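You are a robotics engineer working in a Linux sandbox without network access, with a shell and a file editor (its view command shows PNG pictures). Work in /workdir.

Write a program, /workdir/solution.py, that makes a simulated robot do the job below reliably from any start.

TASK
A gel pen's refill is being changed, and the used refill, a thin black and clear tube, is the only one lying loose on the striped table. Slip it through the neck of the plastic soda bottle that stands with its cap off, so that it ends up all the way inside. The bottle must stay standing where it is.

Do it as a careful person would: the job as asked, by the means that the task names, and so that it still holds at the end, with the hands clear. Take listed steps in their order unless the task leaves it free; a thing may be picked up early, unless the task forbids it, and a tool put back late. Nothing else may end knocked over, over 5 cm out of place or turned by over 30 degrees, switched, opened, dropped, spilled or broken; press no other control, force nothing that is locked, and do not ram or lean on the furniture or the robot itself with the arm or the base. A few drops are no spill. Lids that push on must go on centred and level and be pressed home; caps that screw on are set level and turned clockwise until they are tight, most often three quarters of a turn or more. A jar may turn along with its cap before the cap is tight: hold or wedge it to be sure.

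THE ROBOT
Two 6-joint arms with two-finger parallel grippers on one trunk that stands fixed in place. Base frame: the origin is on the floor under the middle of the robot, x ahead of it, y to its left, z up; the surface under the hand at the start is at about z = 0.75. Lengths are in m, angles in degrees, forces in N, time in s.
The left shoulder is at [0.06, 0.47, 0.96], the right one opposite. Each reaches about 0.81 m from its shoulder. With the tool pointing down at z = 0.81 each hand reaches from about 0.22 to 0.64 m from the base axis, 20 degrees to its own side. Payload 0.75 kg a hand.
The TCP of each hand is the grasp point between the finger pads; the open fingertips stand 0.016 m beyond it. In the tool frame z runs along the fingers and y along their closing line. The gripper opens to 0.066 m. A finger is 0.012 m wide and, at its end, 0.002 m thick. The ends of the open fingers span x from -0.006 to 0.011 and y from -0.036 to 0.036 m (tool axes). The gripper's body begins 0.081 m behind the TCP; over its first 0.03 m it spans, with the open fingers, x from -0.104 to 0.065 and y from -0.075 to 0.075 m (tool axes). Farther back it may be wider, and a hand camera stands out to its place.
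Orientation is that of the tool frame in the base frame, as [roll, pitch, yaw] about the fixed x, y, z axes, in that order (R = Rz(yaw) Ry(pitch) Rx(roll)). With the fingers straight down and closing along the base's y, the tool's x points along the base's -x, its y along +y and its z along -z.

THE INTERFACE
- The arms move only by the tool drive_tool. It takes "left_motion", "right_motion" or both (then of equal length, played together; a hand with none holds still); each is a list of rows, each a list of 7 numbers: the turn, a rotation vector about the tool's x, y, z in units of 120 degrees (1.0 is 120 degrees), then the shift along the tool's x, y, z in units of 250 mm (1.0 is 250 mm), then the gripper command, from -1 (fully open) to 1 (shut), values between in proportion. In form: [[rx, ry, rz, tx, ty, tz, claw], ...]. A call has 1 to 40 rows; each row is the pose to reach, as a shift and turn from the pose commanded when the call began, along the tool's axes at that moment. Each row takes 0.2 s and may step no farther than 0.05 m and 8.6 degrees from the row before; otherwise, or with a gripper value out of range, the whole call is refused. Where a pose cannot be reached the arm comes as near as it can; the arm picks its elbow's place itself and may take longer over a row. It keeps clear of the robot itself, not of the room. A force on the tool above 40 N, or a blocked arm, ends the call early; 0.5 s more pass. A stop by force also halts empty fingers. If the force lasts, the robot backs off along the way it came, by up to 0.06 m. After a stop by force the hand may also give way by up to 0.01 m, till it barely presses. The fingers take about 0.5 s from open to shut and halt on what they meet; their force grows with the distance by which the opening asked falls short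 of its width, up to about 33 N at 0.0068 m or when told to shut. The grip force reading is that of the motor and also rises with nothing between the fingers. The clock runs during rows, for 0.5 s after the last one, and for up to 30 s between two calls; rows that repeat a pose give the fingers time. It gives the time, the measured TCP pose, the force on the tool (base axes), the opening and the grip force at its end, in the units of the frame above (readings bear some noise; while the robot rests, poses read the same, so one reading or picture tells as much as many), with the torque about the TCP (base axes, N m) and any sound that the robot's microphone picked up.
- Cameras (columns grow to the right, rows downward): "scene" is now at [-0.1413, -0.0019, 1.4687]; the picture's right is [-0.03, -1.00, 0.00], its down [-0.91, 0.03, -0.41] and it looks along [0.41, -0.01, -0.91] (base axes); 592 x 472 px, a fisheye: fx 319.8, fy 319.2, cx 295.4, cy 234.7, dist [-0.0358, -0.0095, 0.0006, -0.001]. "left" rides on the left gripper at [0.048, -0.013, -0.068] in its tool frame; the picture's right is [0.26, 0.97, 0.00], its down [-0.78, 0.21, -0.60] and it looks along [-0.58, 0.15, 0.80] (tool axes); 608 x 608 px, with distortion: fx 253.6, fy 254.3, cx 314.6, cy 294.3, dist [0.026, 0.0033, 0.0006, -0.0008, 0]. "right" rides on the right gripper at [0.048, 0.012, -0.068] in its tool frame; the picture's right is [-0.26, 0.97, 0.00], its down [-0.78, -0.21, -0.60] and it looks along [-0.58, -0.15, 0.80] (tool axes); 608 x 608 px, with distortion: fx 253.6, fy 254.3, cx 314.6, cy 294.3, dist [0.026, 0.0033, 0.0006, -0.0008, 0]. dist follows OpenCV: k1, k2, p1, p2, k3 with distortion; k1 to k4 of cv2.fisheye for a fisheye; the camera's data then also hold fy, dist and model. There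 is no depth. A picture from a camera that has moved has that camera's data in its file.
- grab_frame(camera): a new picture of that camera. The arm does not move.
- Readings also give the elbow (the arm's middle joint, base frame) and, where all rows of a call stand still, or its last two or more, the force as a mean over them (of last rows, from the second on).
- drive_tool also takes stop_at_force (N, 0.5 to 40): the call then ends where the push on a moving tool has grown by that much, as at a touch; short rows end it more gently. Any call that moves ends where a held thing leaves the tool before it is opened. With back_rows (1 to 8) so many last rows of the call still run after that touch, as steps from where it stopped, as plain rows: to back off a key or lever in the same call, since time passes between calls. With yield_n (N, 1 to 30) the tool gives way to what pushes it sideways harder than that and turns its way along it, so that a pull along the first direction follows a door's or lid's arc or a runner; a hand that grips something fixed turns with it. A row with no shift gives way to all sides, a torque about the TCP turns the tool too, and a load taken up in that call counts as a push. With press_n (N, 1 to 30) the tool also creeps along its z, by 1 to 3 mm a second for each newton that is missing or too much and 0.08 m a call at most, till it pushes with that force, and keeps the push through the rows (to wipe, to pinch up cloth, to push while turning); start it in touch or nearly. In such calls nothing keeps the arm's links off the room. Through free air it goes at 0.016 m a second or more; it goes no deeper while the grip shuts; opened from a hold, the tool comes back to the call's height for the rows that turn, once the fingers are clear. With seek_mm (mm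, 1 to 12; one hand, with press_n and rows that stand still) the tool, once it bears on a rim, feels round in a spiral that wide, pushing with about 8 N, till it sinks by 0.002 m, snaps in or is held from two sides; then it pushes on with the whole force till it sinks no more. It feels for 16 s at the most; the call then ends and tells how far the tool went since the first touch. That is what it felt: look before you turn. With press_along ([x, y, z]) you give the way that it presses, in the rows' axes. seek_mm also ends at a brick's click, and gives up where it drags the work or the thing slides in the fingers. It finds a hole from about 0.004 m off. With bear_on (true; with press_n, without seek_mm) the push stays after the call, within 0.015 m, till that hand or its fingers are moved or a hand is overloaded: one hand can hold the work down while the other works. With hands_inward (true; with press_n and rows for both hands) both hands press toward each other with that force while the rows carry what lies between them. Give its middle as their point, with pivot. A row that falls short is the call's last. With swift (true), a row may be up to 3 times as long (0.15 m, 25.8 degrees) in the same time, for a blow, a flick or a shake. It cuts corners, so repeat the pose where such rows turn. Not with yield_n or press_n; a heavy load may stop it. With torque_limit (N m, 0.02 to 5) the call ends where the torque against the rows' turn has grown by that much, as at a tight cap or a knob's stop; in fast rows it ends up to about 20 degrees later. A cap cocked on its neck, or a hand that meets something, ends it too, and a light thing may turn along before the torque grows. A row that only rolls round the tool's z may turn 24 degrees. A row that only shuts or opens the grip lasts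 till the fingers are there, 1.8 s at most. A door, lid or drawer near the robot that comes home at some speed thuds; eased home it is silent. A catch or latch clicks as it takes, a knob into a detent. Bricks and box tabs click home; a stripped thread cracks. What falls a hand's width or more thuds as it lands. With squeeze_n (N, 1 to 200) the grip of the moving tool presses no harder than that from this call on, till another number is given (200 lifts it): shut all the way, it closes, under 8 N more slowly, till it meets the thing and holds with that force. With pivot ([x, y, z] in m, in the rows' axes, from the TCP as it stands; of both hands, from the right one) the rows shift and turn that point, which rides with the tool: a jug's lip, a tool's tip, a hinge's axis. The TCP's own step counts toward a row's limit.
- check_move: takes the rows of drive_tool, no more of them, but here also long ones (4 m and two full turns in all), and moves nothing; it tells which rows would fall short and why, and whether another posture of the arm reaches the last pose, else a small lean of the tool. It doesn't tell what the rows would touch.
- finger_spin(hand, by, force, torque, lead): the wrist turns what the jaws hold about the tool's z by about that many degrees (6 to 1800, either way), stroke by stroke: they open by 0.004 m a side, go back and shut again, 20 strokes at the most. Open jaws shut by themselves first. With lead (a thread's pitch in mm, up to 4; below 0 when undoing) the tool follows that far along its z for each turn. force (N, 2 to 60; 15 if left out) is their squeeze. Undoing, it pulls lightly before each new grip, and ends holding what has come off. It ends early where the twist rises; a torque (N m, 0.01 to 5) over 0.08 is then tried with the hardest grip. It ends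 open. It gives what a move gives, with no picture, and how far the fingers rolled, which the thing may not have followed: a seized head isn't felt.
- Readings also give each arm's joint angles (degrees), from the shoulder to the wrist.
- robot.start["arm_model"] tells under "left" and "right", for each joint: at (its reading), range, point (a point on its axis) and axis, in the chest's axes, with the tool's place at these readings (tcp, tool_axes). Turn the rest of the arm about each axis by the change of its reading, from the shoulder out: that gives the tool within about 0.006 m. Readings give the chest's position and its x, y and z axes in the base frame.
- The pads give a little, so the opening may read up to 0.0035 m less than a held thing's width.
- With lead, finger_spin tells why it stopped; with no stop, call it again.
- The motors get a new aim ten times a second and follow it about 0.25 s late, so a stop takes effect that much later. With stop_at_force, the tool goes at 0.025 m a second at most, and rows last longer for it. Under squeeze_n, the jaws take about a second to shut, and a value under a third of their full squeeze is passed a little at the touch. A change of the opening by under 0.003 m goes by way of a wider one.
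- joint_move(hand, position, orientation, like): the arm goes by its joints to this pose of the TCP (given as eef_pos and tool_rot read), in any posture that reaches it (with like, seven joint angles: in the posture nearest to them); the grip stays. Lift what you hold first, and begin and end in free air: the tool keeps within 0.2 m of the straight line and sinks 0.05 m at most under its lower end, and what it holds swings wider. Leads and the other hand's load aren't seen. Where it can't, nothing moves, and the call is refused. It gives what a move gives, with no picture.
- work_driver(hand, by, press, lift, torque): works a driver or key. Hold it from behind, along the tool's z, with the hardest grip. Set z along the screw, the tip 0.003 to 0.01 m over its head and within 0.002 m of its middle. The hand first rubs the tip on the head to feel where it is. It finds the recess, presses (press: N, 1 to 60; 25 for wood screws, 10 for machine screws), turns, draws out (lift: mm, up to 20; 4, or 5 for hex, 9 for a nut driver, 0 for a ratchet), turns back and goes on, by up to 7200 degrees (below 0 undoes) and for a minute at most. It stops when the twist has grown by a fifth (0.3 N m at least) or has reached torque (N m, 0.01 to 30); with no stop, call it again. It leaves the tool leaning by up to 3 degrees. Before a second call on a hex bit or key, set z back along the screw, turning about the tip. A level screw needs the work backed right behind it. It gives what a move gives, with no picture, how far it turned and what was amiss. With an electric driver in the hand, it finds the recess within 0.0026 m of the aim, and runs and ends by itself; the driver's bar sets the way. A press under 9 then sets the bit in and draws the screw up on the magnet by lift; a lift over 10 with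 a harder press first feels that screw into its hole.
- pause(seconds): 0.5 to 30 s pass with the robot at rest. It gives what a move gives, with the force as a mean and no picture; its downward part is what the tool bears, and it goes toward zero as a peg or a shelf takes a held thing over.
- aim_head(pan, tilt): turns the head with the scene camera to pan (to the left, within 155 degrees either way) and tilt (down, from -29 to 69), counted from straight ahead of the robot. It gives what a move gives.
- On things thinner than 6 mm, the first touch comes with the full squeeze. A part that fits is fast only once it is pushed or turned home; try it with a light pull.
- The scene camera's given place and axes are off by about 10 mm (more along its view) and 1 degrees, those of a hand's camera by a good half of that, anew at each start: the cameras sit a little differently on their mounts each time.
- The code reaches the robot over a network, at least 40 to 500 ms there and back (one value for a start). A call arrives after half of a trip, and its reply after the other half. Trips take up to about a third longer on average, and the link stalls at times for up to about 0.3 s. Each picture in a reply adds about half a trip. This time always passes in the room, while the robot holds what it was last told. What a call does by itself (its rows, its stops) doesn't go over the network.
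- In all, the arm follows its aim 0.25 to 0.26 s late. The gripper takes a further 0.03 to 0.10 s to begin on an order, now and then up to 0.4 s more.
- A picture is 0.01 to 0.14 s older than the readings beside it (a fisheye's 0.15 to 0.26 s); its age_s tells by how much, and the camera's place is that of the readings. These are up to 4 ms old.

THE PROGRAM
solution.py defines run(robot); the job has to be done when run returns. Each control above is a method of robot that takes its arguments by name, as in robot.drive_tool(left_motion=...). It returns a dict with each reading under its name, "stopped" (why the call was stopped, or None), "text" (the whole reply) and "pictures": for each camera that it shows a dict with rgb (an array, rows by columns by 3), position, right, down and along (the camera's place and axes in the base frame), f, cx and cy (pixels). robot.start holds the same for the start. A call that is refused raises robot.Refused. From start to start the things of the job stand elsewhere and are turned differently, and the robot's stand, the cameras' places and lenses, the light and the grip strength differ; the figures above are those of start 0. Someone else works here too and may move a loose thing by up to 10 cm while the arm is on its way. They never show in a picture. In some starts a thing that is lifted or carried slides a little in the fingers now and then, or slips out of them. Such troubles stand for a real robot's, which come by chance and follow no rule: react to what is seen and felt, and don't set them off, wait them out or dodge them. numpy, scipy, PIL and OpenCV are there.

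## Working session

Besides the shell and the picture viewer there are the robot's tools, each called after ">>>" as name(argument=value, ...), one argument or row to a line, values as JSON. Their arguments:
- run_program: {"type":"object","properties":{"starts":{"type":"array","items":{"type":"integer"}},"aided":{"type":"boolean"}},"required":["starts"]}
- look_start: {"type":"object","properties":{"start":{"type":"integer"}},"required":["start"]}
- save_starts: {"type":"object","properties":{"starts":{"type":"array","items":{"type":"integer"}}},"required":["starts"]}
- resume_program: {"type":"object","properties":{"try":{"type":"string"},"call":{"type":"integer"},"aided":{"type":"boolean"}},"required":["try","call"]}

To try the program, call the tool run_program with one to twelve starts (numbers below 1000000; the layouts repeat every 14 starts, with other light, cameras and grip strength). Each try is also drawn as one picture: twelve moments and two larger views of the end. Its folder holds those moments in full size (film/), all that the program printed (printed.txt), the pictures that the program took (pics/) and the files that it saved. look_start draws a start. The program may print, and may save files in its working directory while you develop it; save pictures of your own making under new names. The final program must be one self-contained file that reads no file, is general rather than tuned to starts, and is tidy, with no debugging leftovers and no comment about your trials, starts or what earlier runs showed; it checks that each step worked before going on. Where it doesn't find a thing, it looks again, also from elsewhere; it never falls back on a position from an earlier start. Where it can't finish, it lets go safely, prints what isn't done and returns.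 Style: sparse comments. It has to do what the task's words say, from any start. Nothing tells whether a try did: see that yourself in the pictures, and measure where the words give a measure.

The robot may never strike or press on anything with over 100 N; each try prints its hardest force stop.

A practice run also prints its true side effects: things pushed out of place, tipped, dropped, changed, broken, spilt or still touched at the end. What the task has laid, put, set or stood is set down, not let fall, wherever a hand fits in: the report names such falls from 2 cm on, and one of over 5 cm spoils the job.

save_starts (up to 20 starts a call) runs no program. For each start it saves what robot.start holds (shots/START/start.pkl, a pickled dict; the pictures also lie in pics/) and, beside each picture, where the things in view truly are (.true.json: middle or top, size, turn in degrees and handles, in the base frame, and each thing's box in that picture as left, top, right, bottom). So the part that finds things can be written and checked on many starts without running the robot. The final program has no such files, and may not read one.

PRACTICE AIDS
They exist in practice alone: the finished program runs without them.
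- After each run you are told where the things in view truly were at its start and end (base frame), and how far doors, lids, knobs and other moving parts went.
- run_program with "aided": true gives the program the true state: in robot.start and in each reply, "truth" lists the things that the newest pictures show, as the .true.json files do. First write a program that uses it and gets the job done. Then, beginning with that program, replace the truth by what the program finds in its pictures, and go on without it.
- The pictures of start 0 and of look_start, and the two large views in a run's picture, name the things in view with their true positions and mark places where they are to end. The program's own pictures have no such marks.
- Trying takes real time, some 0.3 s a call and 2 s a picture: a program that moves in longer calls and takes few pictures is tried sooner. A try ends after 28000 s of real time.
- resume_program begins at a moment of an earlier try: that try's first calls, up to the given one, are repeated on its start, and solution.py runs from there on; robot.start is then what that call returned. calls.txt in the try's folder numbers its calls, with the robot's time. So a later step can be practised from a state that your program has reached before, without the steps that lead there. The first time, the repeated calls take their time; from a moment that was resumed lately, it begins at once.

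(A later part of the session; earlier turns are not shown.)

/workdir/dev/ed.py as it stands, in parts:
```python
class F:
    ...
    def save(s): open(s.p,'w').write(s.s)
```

>>> run_program(
  starts=[31405,882173,489241,814651,990181,262155,681503,55375,945661,165471,700006,560006],
)

```text
start 31405: the program ran to its end; ended at 128 s after 58 calls; force stops 0; side effects: none; picture: runs/023_start31405/film.png
truly, at the start (base frame, m): old refill middle [0.431, 0.086, 0.752], turned 0.0 degrees; soda bottle middle [0.461, -0.094, 0.865], turned 118.0 degrees
truly, at the end (base frame, m): old refill middle [0.461, -0.091, 0.815], turned -132.0 degrees; soda bottle middle [0.461, -0.094, 0.865], turned 118.0 degrees; wooden bead middle [0.5, 0.385, 0.771], turned 160.0 degrees; wooden bead middle [0.486, 0.358, 0.771], turned -90.0 degrees; wooden bead middle [0.495, 0.371, 0.771], turned 35.0 degrees
truly, parts that move: paper drawer slides from 0 (shut) to 300 (open) mm: 0 at the start, 0 to 0 on the way, 0 at the end
The refill is in the bottle.

start 882173: the program ran to its end; ended at 96 s after 57 calls; force stops 0; side effects: none; picture: runs/023_start882173/film.png
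truly, at the start (base frame, m): old refill middle [0.431, 0.036, 0.752], turned 0.0 degrees; soda bottle middle [0.463, -0.203, 0.865], turned 3.0 degrees
truly, at the end (base frame, m): old refill middle [0.471, -0.191, 0.817], turned -103.0 degrees; soda bottle middle [0.463, -0.203, 0.865], turned 3.0 degrees
The refill is in the bottle.

start 489241: the program ran to its end; ended at 108 s after 59 calls; force stops 0; side effects: none; picture: runs/023_start489241/film.png
truly, at the start (base frame, m): old refill middle [0.431, 0.086, 0.752], turned 0.0 degrees; soda bottle middle [0.372, -0.074, 0.865], turned -37.0 degrees
truly, at the end (base frame, m): old refill middle [0.373, -0.068, 0.816], turned -143.0 degrees; soda bottle middle [0.372, -0.074, 0.865], turned -37.0 degrees; wooden bead middle [0.5, 0.385, 0.771], turned 160.0 degrees; wooden bead middle [0.486, 0.358, 0.771], turned -90.0 degrees; wooden bead middle [0.495, 0.371, 0.771], turned 35.0 degrees
The refill is in the bottle.

start 814651: the program ran to its end; ended at 111 s after 64 calls; force stops 0; side effects: none; picture: runs/023_start814651/film.png
truly, at the start (base frame, m): old refill middle [0.431, 0.036, 0.752], turned 0.0 degrees; soda bottle middle [0.463, -0.203, 0.865], turned 3.0 degrees
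truly, at the end (base frame, m): old refill middle [0.463, -0.199, 0.815], turned -83.0 degrees; soda bottle middle [0.463, -0.203, 0.865], turned 3.0 degrees
The refill is in the bottle.

start 990181: the program ran to its end; ended at 113 s after 58 calls; force stops 0; side effects: none; picture: runs/023_start990181/film.png
truly, at the start (base frame, m): old refill middle [0.431, 0.086, 0.752], turned 0.0 degrees; soda bottle middle [0.461, -0.094, 0.865], turned 118.0 degrees
truly, at the end (base frame, m): old refill middle [0.47, -0.105, 0.817], turned -126.0 degrees; soda bottle middle [0.461, -0.094, 0.865], turned 118.0 degrees; wooden bead middle [0.5, 0.385, 0.771], turned 160.0 degrees; wooden bead middle [0.486, 0.358, 0.771], turned -90.0 degrees; wooden bead middle [0.495, 0.371, 0.771], turned 35.0 degrees
truly, parts that move: case lid turns from 0 (shut) to 170 (open) degrees: -0 at the start, -0 to -0 on the way, -0 at the end; upper notebook cover turns from 0 (shut) to 178 (open) degrees: -0 at the start, -0 to -0 on the way, -0 at the end; lower notebook cover turns from 0 (shut) to 178 (open) degrees: -0 at the start, -0 to -0 on the way, -0 at the end
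The refill is in the bottle.

start 262155: the program ran to its end; ended at 110 s after 58 calls; force stops 0; side effects: none; picture: runs/023_start262155/film.png
truly, at the start (base frame, m): old refill middle [0.431, 0.036, 0.752], turned 0.0 degrees; soda bottle middle [0.463, -0.203, 0.865], turned 3.0 degrees
truly, at the end (base frame, m): old refill middle [0.445, -0.2, 0.818], turned -101.0 degrees; soda bottle middle [0.463, -0.203, 0.865], turned 3.0 degrees
The refill is in the bottle.

start 681503: the program ran to its end; ended at 116 s after 61 calls; force stops 0; side effects: none; picture: runs/023_start681503/film.png
truly, at the start (base frame, m): old refill middle [0.431, 0.086, 0.752], turned 0.0 degrees; soda bottle middle [0.372, -0.074, 0.865], turned -37.0 degrees
truly, at the end (base frame, m): old refill middle [0.378, -0.072, 0.816], turned -135.0 degrees; soda bottle middle [0.372, -0.074, 0.865], turned -37.0 degrees; wooden bead middle [0.5, 0.385, 0.771], turned 160.0 degrees; wooden bead middle [0.486, 0.358, 0.771], turned -90.0 degrees; wooden bead middle [0.495, 0.371, 0.771], turned 35.0 degrees; wooden bead middle [0.514, 0.378, 0.771], turned -175.0 degrees; wooden bead middle [0.5, 0.351, 0.771], turned -65.0 degrees
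The refill is in the bottle.

start 55375: the program ran to its end; ended at 107 s after 59 calls; force stops 0; side effects: none; picture: runs/023_start55375/film.png
truly, at the start (base frame, m): old refill middle [0.431, 0.036, 0.752], turned 0.0 degrees; soda bottle middle [0.463, -0.203, 0.865], turned 3.0 degrees
truly, at the end (base frame, m): old refill middle [0.468, -0.199, 0.816], turned -99.0 degrees; soda bottle middle [0.463, -0.203, 0.865], turned 3.0 degrees
truly, parts that move: paper drawer slides from 0 (shut) to 300 (open) mm: 0 at the start, 0 to 0 on the way, 0 at the end; case lid turns from 0 (shut) to 170 (open) degrees: -0 at the start, -0 to -0 on the way, -0 at the end
The refill is in the bottle.

start 945661: the program ran to its end; ended at 119 s after 59 calls; force stops 0; side effects: none; picture: runs/023_start945661/film.png
truly, at the start (base frame, m): old refill middle [0.431, 0.086, 0.752], turned 0.0 degrees; soda bottle middle [0.461, -0.094, 0.865], turned 118.0 degrees
truly, at the end (base frame, m): old refill middle [0.458, -0.094, 0.815], turned -135.0 degrees; soda bottle middle [0.461, -0.094, 0.865], turned 118.0 degrees; wooden bead middle [0.5, 0.385, 0.771], turned 160.0 degrees; wooden bead middle [0.486, 0.358, 0.771], turned -90.0 degrees; wooden bead middle [0.495, 0.371, 0.771], turned 35.0 degrees
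The refill is in the bottle.

start 165471: the program ran to its end; ended at 94 s after 57 calls; force stops 0; side effects: none; picture: runs/023_start165471/film.png
truly, at the start (base frame, m): old refill middle [0.431, 0.036, 0.752], turned 0.0 degrees; soda bottle middle [0.463, -0.203, 0.865], turned 3.0 degrees
truly, at the end (base frame, m): old refill middle [0.458, -0.203, 0.815], turned -97.0 degrees; soda bottle middle [0.463, -0.203, 0.865], turned 3.0 degrees
The refill is in the bottle.

start 700006: the program ran to its end; ended at 111 s after 68 calls; force stops 0; side effects: none; picture: runs/023_start700006/film.png
truly, at the start (base frame, m): old refill middle [0.381, 0.086, 0.752], turned 0.0 degrees; soda bottle middle [0.394, -0.22, 0.865], turned -150.0 degrees; wooden bead middle [0.45, 0.385, 0.771], turned 160.0 degrees; wooden bead middle [0.445, 0.371, 0.771], turned 35.0 degrees; wooden bead middle [0.436, 0.358, 0.771], turned -90.0 degrees; wooden bead middle [0.464, 0.378, 0.771], turned -175.0 degrees; case lid middle [0.484, 0.381, 0.779], turned to -0.0 degrees (shut 0.0, open 170.0); wooden bead middle [0.459, 0.364, 0.771], turned 60.0 degrees; wooden bead middle [0.45, 0.351, 0.771], turned -65.0 degrees; wooden bead middle [0.478, 0.371, 0.771], turned -150.0 degrees; wooden bead middle [0.473, 0.357, 0.771], turned 85.0 degrees; wooden bead middle [0.465, 0.344, 0.771], turned -40.0 degrees; bead case middle [0.484, 0.381, 0.771], turned -117.0 degrees
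truly, at the end (base frame, m): old refill middle [0.4, -0.208, 0.817], turned -137.0 degrees; soda bottle middle [0.394, -0.22, 0.865], turned -150.0 degrees; wooden bead middle [0.45, 0.385, 0.771], turned 160.0 degrees; wooden bead middle [0.445, 0.371, 0.771], turned 35.0 degrees; wooden bead middle [0.436, 0.358, 0.771], turned -90.0 degrees; wooden bead middle [0.464, 0.378, 0.771], turned -175.0 degrees; case lid middle [0.484, 0.381, 0.779], turned to -0.0 degrees (shut 0.0, open 170.0); wooden bead middle [0.459, 0.364, 0.771], turned 60.0 degrees; wooden bead middle [0.45, 0.351, 0.771], turned -65.0 degrees; wooden bead middle [0.478, 0.371, 0.771], turned -150.0 degrees; wooden bead middle [0.473, 0.357, 0.771], turned 85.0 degrees; wooden bead middle [0.465, 0.344, 0.771], turned -40.0 degrees; bead case middle [0.484, 0.381, 0.771], turned -117.0 degrees; wooden bead middle [0.492, 0.363, 0.771], turned -125.0 degrees; wooden bead middle [0.488, 0.35, 0.771], turned 109.0 degrees; wooden bead middle [0.479, 0.337, 0.771], turned -14.0 degrees
truly, parts that move: case lid turns from 0 (shut) to 170 (open) degrees: -0 at the start, -0 to -0 on the way, -0 at the end
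The refill is in the bottle.

start 560006: the program ran to its end; ended at 108 s after 65 calls; force stops 0; side effects: none; picture: runs/023_start560006/film.png
truly, at the start (base frame, m): old refill middle [0.381, 0.086, 0.752], turned 0.0 degrees; soda bottle middle [0.394, -0.22, 0.865], turned -150.0 degrees; wooden bead middle [0.45, 0.385, 0.771], turned 160.0 degrees; wooden bead middle [0.445, 0.371, 0.771], turned 35.0 degrees; wooden bead middle [0.436, 0.358, 0.771], turned -90.0 degrees; wooden bead middle [0.464, 0.378, 0.771], turned -175.0 degrees; case lid middle [0.484, 0.381, 0.779], turned to -0.0 degrees (shut 0.0, open 170.0); wooden bead middle [0.459, 0.364, 0.771], turned 60.0 degrees; wooden bead middle [0.45, 0.351, 0.771], turned -65.0 degrees; wooden bead middle [0.478, 0.371, 0.771], turned -150.0 degrees; wooden bead middle [0.473, 0.357, 0.771], turned 85.0 degrees; wooden bead middle [0.465, 0.344, 0.771], turned -40.0 degrees; bead case middle [0.484, 0.381, 0.771], turned -117.0 degrees
truly, at the end (base frame, m): old refill middle [0.387, -0.231, 0.817], turned -135.0 degrees; soda bottle middle [0.394, -0.22, 0.865], turned -150.0 degrees; wooden bead middle [0.45, 0.385, 0.771], turned 160.0 degrees; wooden bead middle [0.445, 0.371, 0.771], turned 35.0 degrees; wooden bead middle [0.436, 0.358, 0.771], turned -90.0 degrees; wooden bead middle [0.464, 0.378, 0.771], turned -175.0 degrees; case lid middle [0.484, 0.381, 0.779], turned to -0.0 degrees (shut 0.0, open 170.0); wooden bead middle [0.459, 0.364, 0.771], turned 60.0 degrees; wooden bead middle [0.45, 0.351, 0.771], turned -65.0 degrees; wooden bead middle [0.478, 0.371, 0.771], turned -150.0 degrees; wooden bead middle [0.473, 0.357, 0.771], turned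 85.0 degrees; wooden bead middle [0.465, 0.344, 0.771], turned -40.0 degrees; bead case middle [0.484, 0.381, 0.771], turned -117.0 degrees; wooden bead middle [0.492, 0.363, 0.771], turned -125.0 degrees; wooden bead middle [0.488, 0.35, 0.771], turned 109.0 degrees; wooden bead middle [0.479, 0.337, 0.771], turned -14.0 degrees
truly, parts that move: case lid turns from 0 (shut) to 170 (open) degrees: -0 at the start, -0 to -0 on the way, -0 at the end
The refill is in the bottle.
```

>>> run_program(
  starts=[172830,328385,483940,639496,795053,95054,857285,240404,395960,551515,707082,924937],
)

```text
start 172830: the program ran to its end; ended at 118 s after 60 calls; force stops 0; side effects: none; picture: runs/024_start172830/film.png
truly, at the start (base frame, m): old refill middle [0.331, 0.086, 0.752], turned 0.0 degrees; soda bottle middle [0.445, -0.156, 0.865], turned 18.0 degrees
truly, at the end (base frame, m): old refill middle [0.448, -0.142, 0.817], turned -96.0 degrees; soda bottle middle [0.445, -0.156, 0.865], turned 18.0 degrees; wooden bead middle [0.4, 0.385, 0.771], turned 160.0 degrees; wooden bead middle [0.395, 0.371, 0.771], turned 35.0 degrees; case lid middle [0.434, 0.381, 0.779], turned to -0.0 degrees (shut 0.0, open 170.0); wooden bead middle [0.386, 0.358, 0.771], turned -90.0 degrees; wooden bead middle [0.414, 0.378, 0.771], turned -175.0 degrees; wooden bead middle [0.409, 0.364, 0.771], turned 60.0 degrees; wooden bead middle [0.4, 0.351, 0.771], turned -65.0 degrees; wooden bead middle [0.428, 0.371, 0.771], turned -150.0 degrees; wooden bead middle [0.423, 0.357, 0.771], turned 85.0 degrees; bead case middle [0.434, 0.381, 0.771], turned -117.0 degrees; wooden bead middle [0.415, 0.344, 0.771], turned -40.0 degrees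; wooden bead middle [0.442, 0.363, 0.771], turned -125.0 degrees; wooden bead middle [0.438, 0.35, 0.771], turned 109.0 degrees; wooden bead middle [0.429, 0.337, 0.771], turned -14.0 degrees
truly, parts that move: case lid turns from 0 (shut) to 170 (open) degrees: -0 at the start, -0 to -0 on the way, -0 at the end; upper notebook cover turns from 0 (shut) to 178 (open) degrees: -0 at the start, -0 to -0 on the way, -0 at the end
The refill is in the bottle.

start 328385: the program ran to its end; ended at 103 s after 57 calls; force stops 0; side effects: none; picture: runs/024_start328385/film.png
truly, at the start (base frame, m): old refill middle [0.331, 0.086, 0.752], turned 0.0 degrees; soda bottle middle [0.364, -0.158, 0.865], turned -85.0 degrees
truly, at the end (base frame, m): old refill middle [0.362, -0.153, 0.815], turned -123.0 degrees; soda bottle middle [0.364, -0.158, 0.865], turned -85.0 degrees; wooden bead middle [0.4, 0.385, 0.771], turned 160.0 degrees; wooden bead middle [0.395, 0.371, 0.771], turned 35.0 degrees; case lid middle [0.434, 0.381, 0.779], turned to -0.0 degrees (shut 0.0, open 170.0); wooden bead middle [0.386, 0.358, 0.771], turned -90.0 degrees; wooden bead middle [0.414, 0.378, 0.771], turned -175.0 degrees; wooden bead middle [0.409, 0.364, 0.771], turned 60.0 degrees; wooden bead middle [0.4, 0.351, 0.771], turned -65.0 degrees; wooden bead middle [0.428, 0.371, 0.771], turned -150.0 degrees; wooden bead middle [0.423, 0.357, 0.771], turned 85.0 degrees; bead case middle [0.434, 0.381, 0.771], turned -117.0 degrees; wooden bead middle [0.415, 0.344, 0.771], turned -40.0 degrees; wooden bead middle [0.442, 0.363, 0.771], turned -125.0 degrees; wooden bead middle [0.438, 0.35, 0.771], turned 109.0 degrees; wooden bead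 middle [0.429, 0.337, 0.771], turned -14.0 degrees
truly, parts that move: case lid turns from 0 (shut) to 170 (open) degrees: -0 at the start, -0 to -0 on the way, -0 at the end
The refill is in the bottle.

start 483940: the program ran to its end; ended at 103 s after 57 calls; force stops 0; side effects: none; picture: runs/024_start483940/film.png
truly, at the start (base frame, m): old refill middle [0.381, 0.136, 0.752], turned 0.0 degrees; soda bottle middle [0.311, -0.163, 0.865], turned 172.0 degrees; wooden bead middle [0.436, 0.408, 0.771], turned -90.0 degrees; wooden bead middle [0.445, 0.421, 0.771], turned 35.0 degrees; wooden bead middle [0.45, 0.435, 0.771], turned 160.0 degrees; wooden bead middle [0.45, 0.401, 0.771], turned -65.0 degrees; wooden bead middle [0.459, 0.414, 0.771], turned 60.0 degrees; wooden bead middle [0.464, 0.428, 0.771], turned -175.0 degrees; case lid middle [0.484, 0.431, 0.779], turned to -0.0 degrees (shut 0.0, open 170.0); wooden bead middle [0.465, 0.394, 0.771], turned -40.0 degrees; wooden bead middle [0.473, 0.407, 0.771], turned 85.0 degrees; wooden bead middle [0.478, 0.421, 0.771], turned -150.0 degrees; bead case middle [0.484, 0.431, 0.771], turned -117.0 degrees; wooden bead middle [0.479, 0.387, 0.771], turned -14.0 degrees; wooden bead middle [0.488, 0.4, 0.771], turned 109.0 degrees; wooden bead middle [0.492, 0.413, 0.771], turned -125.0 degrees
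truly, at the end (base frame, m): old refill middle [0.322, -0.173, 0.817], turned -111.0 degrees; soda bottle middle [0.311, -0.163, 0.865], turned 172.0 degrees; wooden bead middle [0.436, 0.408, 0.771], turned -90.0 degrees; wooden bead middle [0.445, 0.421, 0.771], turned 35.0 degrees; wooden bead middle [0.45, 0.435, 0.771], turned 160.0 degrees; wooden bead middle [0.45, 0.401, 0.771], turned -65.0 degrees; wooden bead middle [0.459, 0.414, 0.771], turned 60.0 degrees; wooden bead middle [0.464, 0.428, 0.771], turned -175.0 degrees; case lid middle [0.484, 0.431, 0.779], turned to -0.0 degrees (shut 0.0, open 170.0); wooden bead middle [0.465, 0.394, 0.771], turned -40.0 degrees; wooden bead middle [0.473, 0.407, 0.771], turned 85.0 degrees; wooden bead middle [0.478, 0.421, 0.771], turned -150.0 degrees; bead case middle [0.484, 0.431, 0.771], turned -117.0 degrees; wooden bead middle [0.479, 0.387, 0.771], turned -14.0 degrees; wooden bead middle [0.488, 0.4, 0.771], turned 109.0 degrees; wooden bead middle [0.492, 0.413, 0.771], turned -125.0 degrees
truly, parts that move: case lid turns from 0 (shut) to 170 (open) degrees: -0 at the start, -0 to -0 on the way, -0 at the end
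The refill is in the bottle.

start 639496: the program ran to its end; ended at 116 s after 57 calls; force stops 0; side effects: none; picture: runs/024_start639496/film.png
truly, at the start (base frame, m): old refill middle [0.381, 0.186, 0.752], turned 0.0 degrees; soda bottle middle [0.506, -0.057, 0.865], turned 102.0 degrees
truly, at the end (base frame, m): old refill middle [0.522, -0.063, 0.818], turned -81.0 degrees; soda bottle middle [0.506, -0.057, 0.865], turned 102.0 degrees; wooden bead middle [0.436, 0.458, 0.771], turned -90.0 degrees; wooden bead middle [0.445, 0.471, 0.771], turned 35.0 degrees; wooden bead middle [0.45, 0.485, 0.771], turned 160.0 degrees; wooden bead middle [0.45, 0.451, 0.771], turned -65.0 degrees; wooden bead middle [0.459, 0.464, 0.771], turned 60.0 degrees; wooden bead middle [0.464, 0.478, 0.771], turned -175.0 degrees; case lid middle [0.484, 0.481, 0.779], turned to -0.0 degrees (shut 0.0, open 170.0); wooden bead middle [0.465, 0.444, 0.771], turned -40.0 degrees; wooden bead middle [0.473, 0.457, 0.771], turned 85.0 degrees; wooden bead middle [0.478, 0.471, 0.771], turned -150.0 degrees; wooden bead middle [0.479, 0.437, 0.771], turned -14.0 degrees; wooden bead middle [0.488, 0.45, 0.771], turned 109.0 degrees; bead case middle [0.484, 0.481, 0.771], turned -117.0 degrees; wooden bead middle [0.492, 0.464, 0.771], turned -125.0 degrees
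truly, parts that move: case lid turns from 0 (shut) to 170 (open) degrees: -0 at the start, -0 to -0 on the way, -0 at the end
The refill is in the bottle.

start 795053: the program ran to its end; ended at 106 s after 60 calls; force stops 0; side effects: none; picture: runs/024_start795053/film.png
truly, at the start (base frame, m): old refill middle [0.381, 0.036, 0.752], turned 0.0 degrees; soda bottle middle [0.425, -0.136, 0.865], turned 80.0 degrees
truly, at the end (base frame, m): old refill middle [0.428, -0.131, 0.816], turned -80.0 degrees; soda bottle middle [0.425, -0.136, 0.865], turned 80.0 degrees; wooden bead middle [0.45, 0.335, 0.771], turned 160.0 degrees; wooden bead middle [0.445, 0.321, 0.771], turned 35.0 degrees; wooden bead middle [0.436, 0.308, 0.771], turned -90.0 degrees; case lid middle [0.484, 0.331, 0.779], turned to -0.0 degrees (shut 0.0, open 170.0); wooden bead middle [0.464, 0.328, 0.771], turned -175.0 degrees; scribble pad middle [0.495, -0.5, 0.754], turned -98.0 degrees
truly, parts that move: case lid turns from 0 (shut) to 170 (open) degrees: -0 at the start, -0 to -0 on the way, -0 at the end
The refill is in the bottle.

start 95054: the program ran to its end; ended at 126 s after 64 calls; force stops 0; side effects: none; picture: runs/024_start95054/film.png
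truly, at the start (base frame, m): old refill middle [0.381, 0.086, 0.752], turned 0.0 degrees; soda bottle middle [0.457, -0.179, 0.865], turned 24.0 degrees; wooden bead middle [0.45, 0.385, 0.771], turned 160.0 degrees; wooden bead middle [0.445, 0.371, 0.771], turned 35.0 degrees; wooden bead middle [0.436, 0.358, 0.771], turned -90.0 degrees; wooden bead middle [0.464, 0.378, 0.771], turned -175.0 degrees; case lid middle [0.484, 0.381, 0.779], turned to -0.0 degrees (shut 0.0, open 170.0); wooden bead middle [0.459, 0.364, 0.771], turned 60.0 degrees; wooden bead middle [0.45, 0.351, 0.771], turned -65.0 degrees; wooden bead middle [0.478, 0.371, 0.771], turned -150.0 degrees; wooden bead middle [0.473, 0.357, 0.771], turned 85.0 degrees; wooden bead middle [0.465, 0.344, 0.771], turned -40.0 degrees; bead case middle [0.484, 0.381, 0.771], turned -117.0 degrees; wooden bead middle [0.492, 0.364, 0.771], turned -125.0 degrees; wooden bead middle [0.479, 0.337, 0.771], turned -14.0 degrees
truly, at the end (base frame, m): old refill middle [0.455, -0.176, 0.815], turned -137.0 degrees; soda bottle middle [0.457, -0.179, 0.865], turned 24.0 degrees; wooden bead middle [0.45, 0.385, 0.771], turned 160.0 degrees; wooden bead middle [0.445, 0.371, 0.771], turned 35.0 degrees; wooden bead middle [0.436, 0.358, 0.771], turned -90.0 degrees; wooden bead middle [0.464, 0.378, 0.771], turned -175.0 degrees; case lid middle [0.484, 0.381, 0.779], turned to -0.0 degrees (shut 0.0, open 170.0); wooden bead middle [0.459, 0.364, 0.771], turned 60.0 degrees; wooden bead middle [0.45, 0.351, 0.771], turned -65.0 degrees; wooden bead middle [0.478, 0.371, 0.771], turned -150.0 degrees; wooden bead middle [0.473, 0.357, 0.771], turned 85.0 degrees; wooden bead middle [0.465, 0.344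, 0.771], turned -40.0 degrees; bead case middle [0.484, 0.381, 0.771], turned -117.0 degrees; wooden bead middle [0.492, 0.364, 0.771], turned -125.0 degrees; wooden bead middle [0.479, 0.337, 0.771], turned -14.0 degrees; wooden bead middle [0.488, 0.35, 0.771], turned 109.0 degrees
truly, parts that move: case lid turns from 0 (shut) to 170 (open) degrees: -0 at the start, -0 to -0 on the way, -0 at the end
The refill is in the bottle.

start 857285: the program ran to its end; ended at 111 s after 59 calls; force stops 0; side effects: none; picture: runs/024_start857285/film.png
truly, at the start (base frame, m): old refill middle [0.431, 0.136, 0.752], turned 0.0 degrees; soda bottle middle [0.481, -0.024, 0.865], turned 66.0 degrees
truly, at the end (base frame, m): old refill middle [0.485, -0.038, 0.817], turned -123.0 degrees; soda bottle middle [0.481, -0.024, 0.865], turned 66.0 degrees; wooden bead middle [0.486, 0.408, 0.771], turned -90.0 degrees; wooden bead middle [0.495, 0.421, 0.771], turned 35.0 degrees; wooden bead middle [0.5, 0.435, 0.771], turned 160.0 degrees; wooden bead middle [0.5, 0.401, 0.771], turned -65.0 degrees; wooden bead middle [0.509, 0.414, 0.771], turned 60.0 degrees; wooden bead middle [0.514, 0.428, 0.771], turned -175.0 degrees
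truly, parts that move: case lid turns from 0 (shut) to 170 (open) degrees: -0 at the start, -0 to -0 on the way, -0 at the end
The refill is in the bottle.

start 240404: the program ran to its end; ended at 116 s after 56 calls; force stops 0; side effects: none; picture: runs/024_start240404/film.png
truly, at the start (base frame, m): old refill middle [0.381, 0.186, 0.752], turned 0.0 degrees; soda bottle middle [0.456, -0.092, 0.865], turned -56.0 degrees
truly, at the end (base frame, m): old refill middle [0.455, -0.096, 0.815], turned -103.0 degrees; soda bottle middle [0.456, -0.092, 0.865], turned -56.0 degrees; wooden bead middle [0.436, 0.458, 0.771], turned -90.0 degrees; wooden bead middle [0.445, 0.471, 0.771], turned 35.0 degrees; wooden bead middle [0.45, 0.485, 0.771], turned 160.0 degrees; wooden bead middle [0.45, 0.451, 0.771], turned -65.0 degrees; wooden bead middle [0.459, 0.464, 0.771], turned 60.0 degrees; wooden bead middle [0.464, 0.478, 0.771], turned -175.0 degrees; case lid middle [0.484, 0.481, 0.779], turned to -0.0 degrees (shut 0.0, open 170.0); wooden bead middle [0.465, 0.444, 0.771], turned -40.0 degrees; wooden bead middle [0.473, 0.457, 0.771], turned 85.0 degrees; wooden bead middle [0.478, 0.471, 0.771], turned -150.0 degrees; bead case middle [0.484, 0.481, 0.771], turned -117.0 degrees
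truly, parts that move: case lid turns from 0 (shut) to 170 (open) degrees: -0 at the start, -0 to -0 on the way, -0 at the end
The refill is in the bottle.

start 395960: the program ran to its end; ended at 128 s after 58 calls; force stops 0; side effects: none; picture: runs/024_start395960/film.png
truly, at the start (base frame, m): old refill middle [0.381, 0.086, 0.752], turned 0.0 degrees; soda bottle middle [0.31, -0.195, 0.865], turned -22.0 degrees; wooden bead middle [0.45, 0.385, 0.771], turned 160.0 degrees; wooden bead middle [0.445, 0.371, 0.771], turned 35.0 degrees; wooden bead middle [0.436, 0.358, 0.771], turned -90.0 degrees; wooden bead middle [0.464, 0.378, 0.771], turned -175.0 degrees; case lid middle [0.484, 0.381, 0.779], turned to -0.0 degrees (shut 0.0, open 170.0); wooden bead middle [0.459, 0.364, 0.771], turned 60.0 degrees; wooden bead middle [0.45, 0.351, 0.771], turned -65.0 degrees; wooden bead middle [0.478, 0.371, 0.771], turned -150.0 degrees; wooden bead middle [0.473, 0.357, 0.771], turned 85.0 degrees; wooden bead middle [0.465, 0.344, 0.771], turned -40.0 degrees; bead case middle [0.484, 0.381, 0.771], turned -117.0 degrees; wooden bead middle [0.492, 0.363, 0.771], turned -125.0 degrees; wooden bead middle [0.479, 0.337, 0.771], turned -14.0 degrees; wooden bead middle [0.488, 0.35, 0.771], turned 109.0 degrees
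truly, at the end (base frame, m): old refill middle [0.32, -0.21, 0.818], turned -142.0 degrees; soda bottle middle [0.31, -0.195, 0.865], turned -22.0 degrees; wooden bead middle [0.45, 0.385, 0.771], turned 160.0 degrees; wooden bead middle [0.445, 0.371, 0.771], turned 35.0 degrees; wooden bead middle [0.436, 0.358, 0.771], turned -90.0 degrees; wooden bead middle [0.464, 0.378, 0.771], turned -175.0 degrees; case lid middle [0.484, 0.381, 0.779], turned to -0.0 degrees (shut 0.0, open 170.0); wooden bead middle [0.459, 0.364, 0.771], turned 60.0 degrees; wooden bead middle [0.45, 0.351, 0.771], turned -65.0 degrees; wooden bead middle [0.478, 0.371, 0.771], turned -150.0 degrees; wooden bead middle [0.473, 0.357, 0.771], turned 85.0 degrees; wooden bead middle [0.465, 0.344, 0.771], turned -40.0 degrees; bead case middle [0.484, 0.381, 0.771], turned -117.0 degrees; wooden bead middle [0.492, 0.363, 0.771], turned -125.0 degrees; wooden bead middle [0.488, 0.35, 0.771], turned 109.0 degrees; wooden bead middle [0.479, 0.337, 0.771], turned -14.0 degrees
truly, parts that move: case lid turns from 0 (shut) to 170 (open) degrees: -0 at the start, -0 to -0 on the way, -0 at the end
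The refill is in the bottle.

start 551515: the program ran to its end; ended at 129 s after 59 calls; force stops 0; side effects: none; picture: runs/024_start551515/film.png
truly, at the start (base frame, m): old refill middle [0.381, 0.036, 0.752], turned 0.0 degrees; soda bottle middle [0.328, -0.177, 0.865], turned -16.0 degrees; wooden bead middle [0.45, 0.335, 0.771], turned 160.0 degrees; wooden bead middle [0.445, 0.321, 0.771], turned 35.0 degrees; wooden bead middle [0.436, 0.308, 0.771], turned -90.0 degrees; wooden bead middle [0.464, 0.328, 0.771], turned -175.0 degrees; case lid middle [0.484, 0.331, 0.779], turned to -0.0 degrees (shut 0.0, open 170.0)
truly, at the end (base frame, m): old refill middle [0.333, -0.169, 0.816], turned -112.0 degrees; soda bottle middle [0.328, -0.177, 0.865], turned -16.0 degrees; wooden bead middle [0.45, 0.335, 0.771], turned 160.0 degrees; wooden bead middle [0.445, 0.321, 0.771], turned 35.0 degrees; wooden bead middle [0.436, 0.308, 0.771], turned -90.0 degrees; case lid middle [0.484, 0.331, 0.779], turned to -0.0 degrees (shut 0.0, open 170.0); wooden bead middle [0.464, 0.328, 0.771], turned -175.0 degrees; wooden bead middle [0.459, 0.314, 0.771], turned 60.0 degrees; wooden bead middle [0.45, 0.301, 0.771], turned -65.0 degrees
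truly, parts that move: case lid turns from 0 (shut) to 170 (open) degrees: -0 at the start, -0 to -0 on the way, -0 at the end; upper notebook cover turns from 0 (shut) to 178 (open) degrees: -0 at the start, -0 to -0 on the way, -0 at the end; lower notebook cover turns from 0 (shut) to 178 (open) degrees: -0 at the start, -0 to -0 on the way, -0 at the end
The refill is in the bottle.

start 707082: the program ran to its end; ended at 109 s after 56 calls; force stops 0; side effects: none; picture: runs/024_start707082/film.png
truly, at the start (base frame, m): old refill middle [0.381, 0.086, 0.752], turned 0.0 degrees; soda bottle middle [0.31, -0.195, 0.865], turned -22.0 degrees; wooden bead middle [0.45, 0.385, 0.771], turned 160.0 degrees; wooden bead middle [0.445, 0.371, 0.771], turned 35.0 degrees; wooden bead middle [0.436, 0.358, 0.771], turned -90.0 degrees; wooden bead middle [0.464, 0.378, 0.771], turned -175.0 degrees; case lid middle [0.484, 0.381, 0.779], turned to -0.0 degrees (shut 0.0, open 170.0); wooden bead middle [0.459, 0.364, 0.771], turned 60.0 degrees; wooden bead middle [0.45, 0.351, 0.771], turned -65.0 degrees; wooden bead middle [0.478, 0.371, 0.771], turned -150.0 degrees; wooden bead middle [0.473, 0.357, 0.771], turned 85.0 degrees; wooden bead middle [0.465, 0.344, 0.771], turned -40.0 degrees; bead case middle [0.484, 0.381, 0.771], turned -117.0 degrees; wooden bead middle [0.492, 0.363, 0.771], turned -125.0 degrees
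truly, at the end (base frame, m): old refill middle [0.313, -0.212, 0.818], turned -141.0 degrees; soda bottle middle [0.31, -0.195, 0.865], turned -22.0 degrees; wooden bead middle [0.45, 0.385, 0.771], turned 160.0 degrees; wooden bead middle [0.445, 0.371, 0.771], turned 35.0 degrees; wooden bead middle [0.436, 0.358, 0.771], turned -90.0 degrees; wooden bead middle [0.464, 0.378, 0.771], turned -175.0 degrees; case lid middle [0.484, 0.381, 0.779], turned to -0.0 degrees (shut 0.0, open 170.0); wooden bead middle [0.459, 0.364, 0.771], turned 60.0 degrees; wooden bead middle [0.45, 0.351, 0.771], turned -65.0 degrees; wooden bead middle [0.478, 0.371, 0.771], turned -150.0 degrees; wooden bead middle [0.473, 0.357, 0.771], turned 85.0 degrees; wooden bead middle [0.465, 0.344, 0.771], turned -40.0 degrees; bead case middle [0.484, 0.381, 0.771], turned -117.0 degrees; wooden bead middle [0.492, 0.363, 0.771], turned -125.0 degrees; wooden bead middle [0.488, 0.35, 0.771], turned 109.0 degrees; wooden bead middle [0.479, 0.337, 0.771], turned -14.0 degrees
truly, parts that move: case lid turns from 0 (shut) to 170 (open) degrees: -0 at the start, -0 to -0 on the way, -0 at the end
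The refill is in the bottle.

start 924937: the program ran to its end; ended at 113 s after 58 calls; force stops 0; side effects: none; picture: runs/024_start924937/film.png
truly, at the start (base frame, m): old refill middle [0.381, 0.036, 0.752], turned 0.0 degrees; soda bottle middle [0.328, -0.177, 0.865], turned -16.0 degrees; wooden bead middle [0.45, 0.335, 0.771], turned 160.0 degrees; wooden bead middle [0.445, 0.321, 0.771], turned 35.0 degrees; wooden bead middle [0.436, 0.308, 0.771], turned -90.0 degrees; wooden bead middle [0.464, 0.328, 0.771], turned -175.0 degrees; case lid middle [0.484, 0.331, 0.779], turned to -0.0 degrees (shut 0.0, open 170.0)
truly, at the end (base frame, m): old refill middle [0.326, -0.177, 0.814], turned -117.0 degrees; soda bottle middle [0.328, -0.177, 0.865], turned -16.0 degrees; wooden bead middle [0.45, 0.335, 0.771], turned 160.0 degrees; wooden bead middle [0.445, 0.321, 0.771], turned 35.0 degrees; wooden bead middle [0.436, 0.308, 0.771], turned -90.0 degrees; case lid middle [0.484, 0.331, 0.779], turned to -0.0 degrees (shut 0.0, open 170.0); wooden bead middle [0.464, 0.328, 0.771], turned -175.0 degrees
truly, parts that move: case lid turns from 0 (shut) to 170 (open) degrees: -0 at the start, -0 to -0 on the way, -0 at the end
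The refill is in the bottle.
```

View /workdir/runs/024_start924937/film.png

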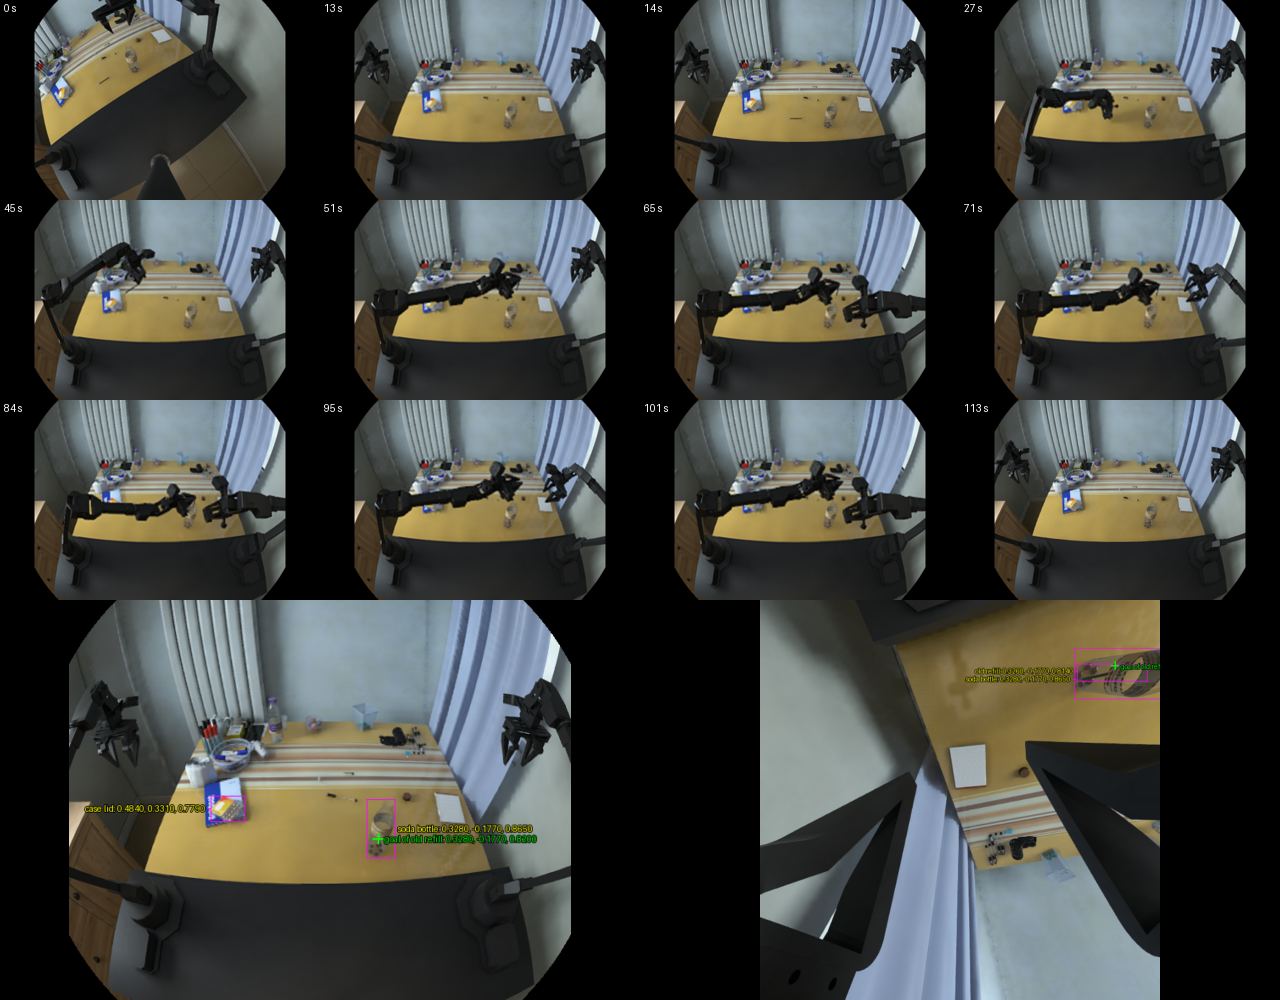

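```bash
cd /workdir && cmp solution.py runs/024_start924937/solution.py && echo same-as-tested; grep -nE "note\(|dbg|truth|pickle|open\(" solution.py; awk 'length>120' solution.py; grep -h Setback runs/02[34]_*/printed.txt | wc -l; python - <<'EOF'
import glob
from PIL import Image
ds=sorted(glob.glob('runs/024_*'))
W=Image.new('RGB',(4*400,3*400))
for i,d in enumerate(ds):
    W.paste(Image.open(sorted(glob.glob(d+'/pics/*_right.png'))[-1]).crop((104,150,504,550)),((i%4)*400,(i//4)*400))
W.save('dev/ends_024.png')
EOF
```

```text
same-as-tested
0
```

View /workdir/dev/ends_024.png

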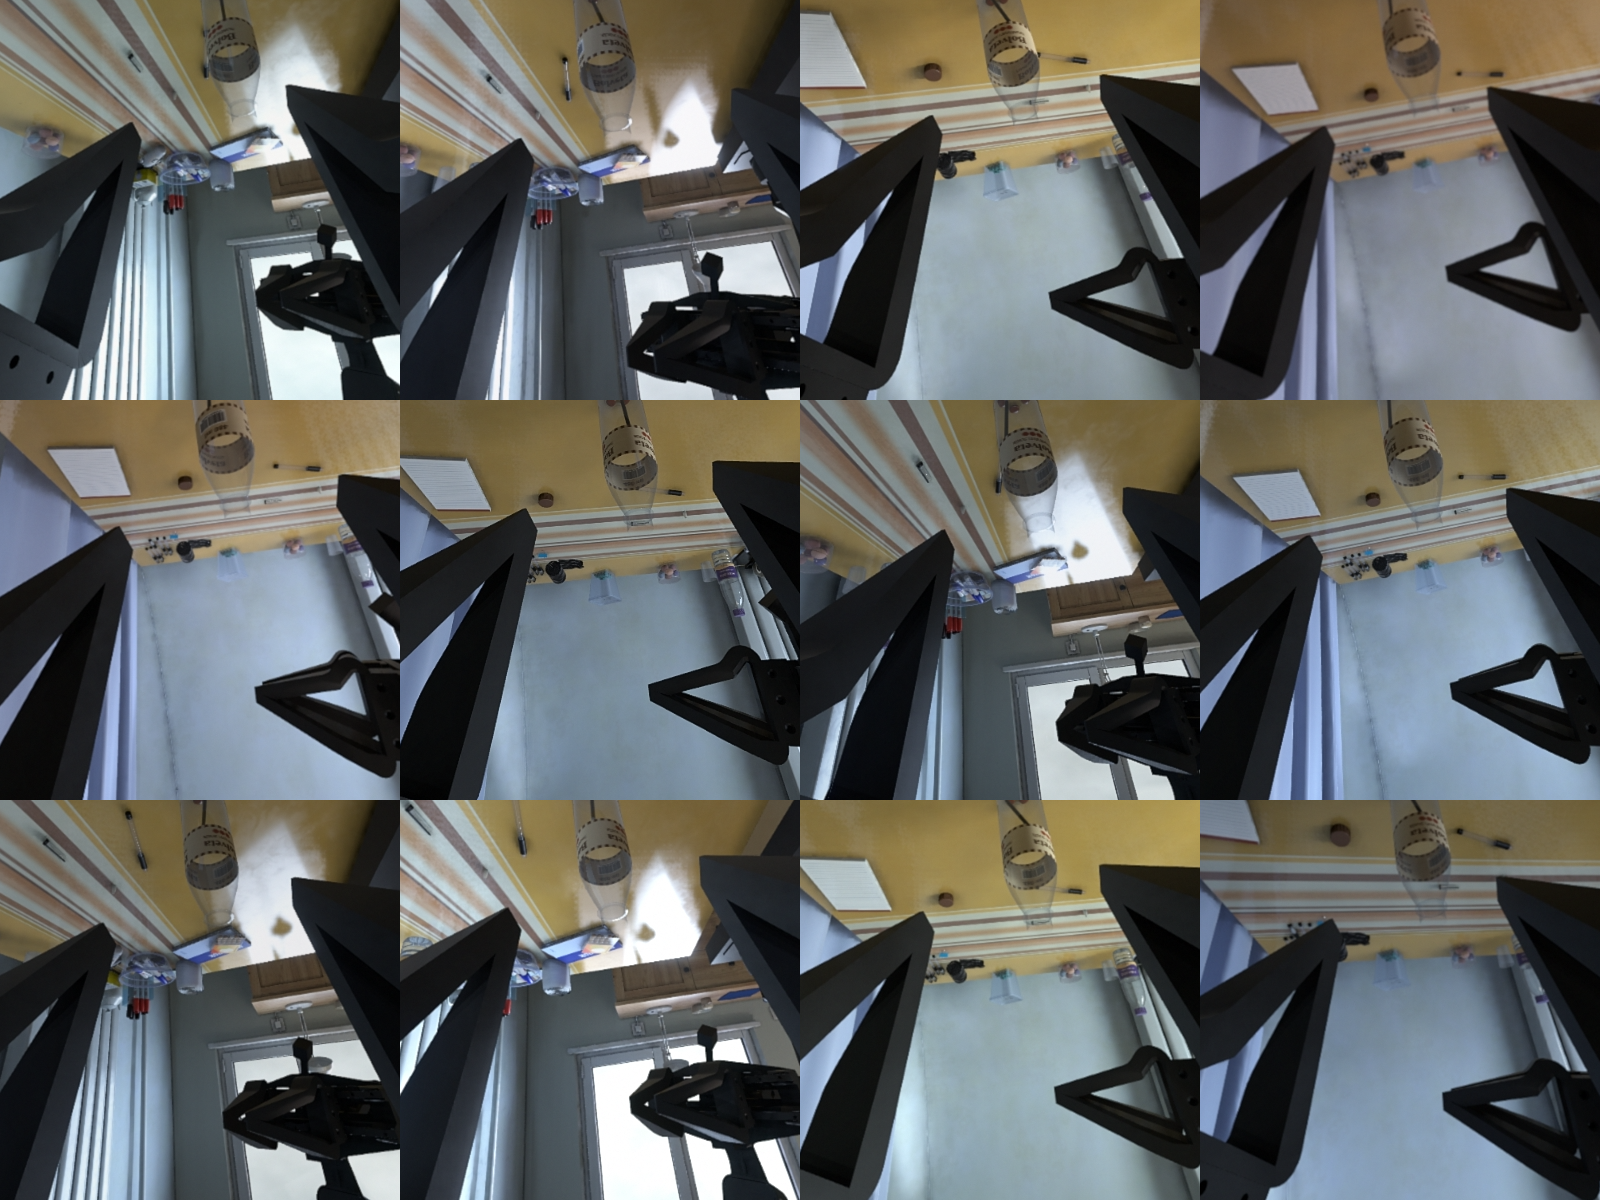

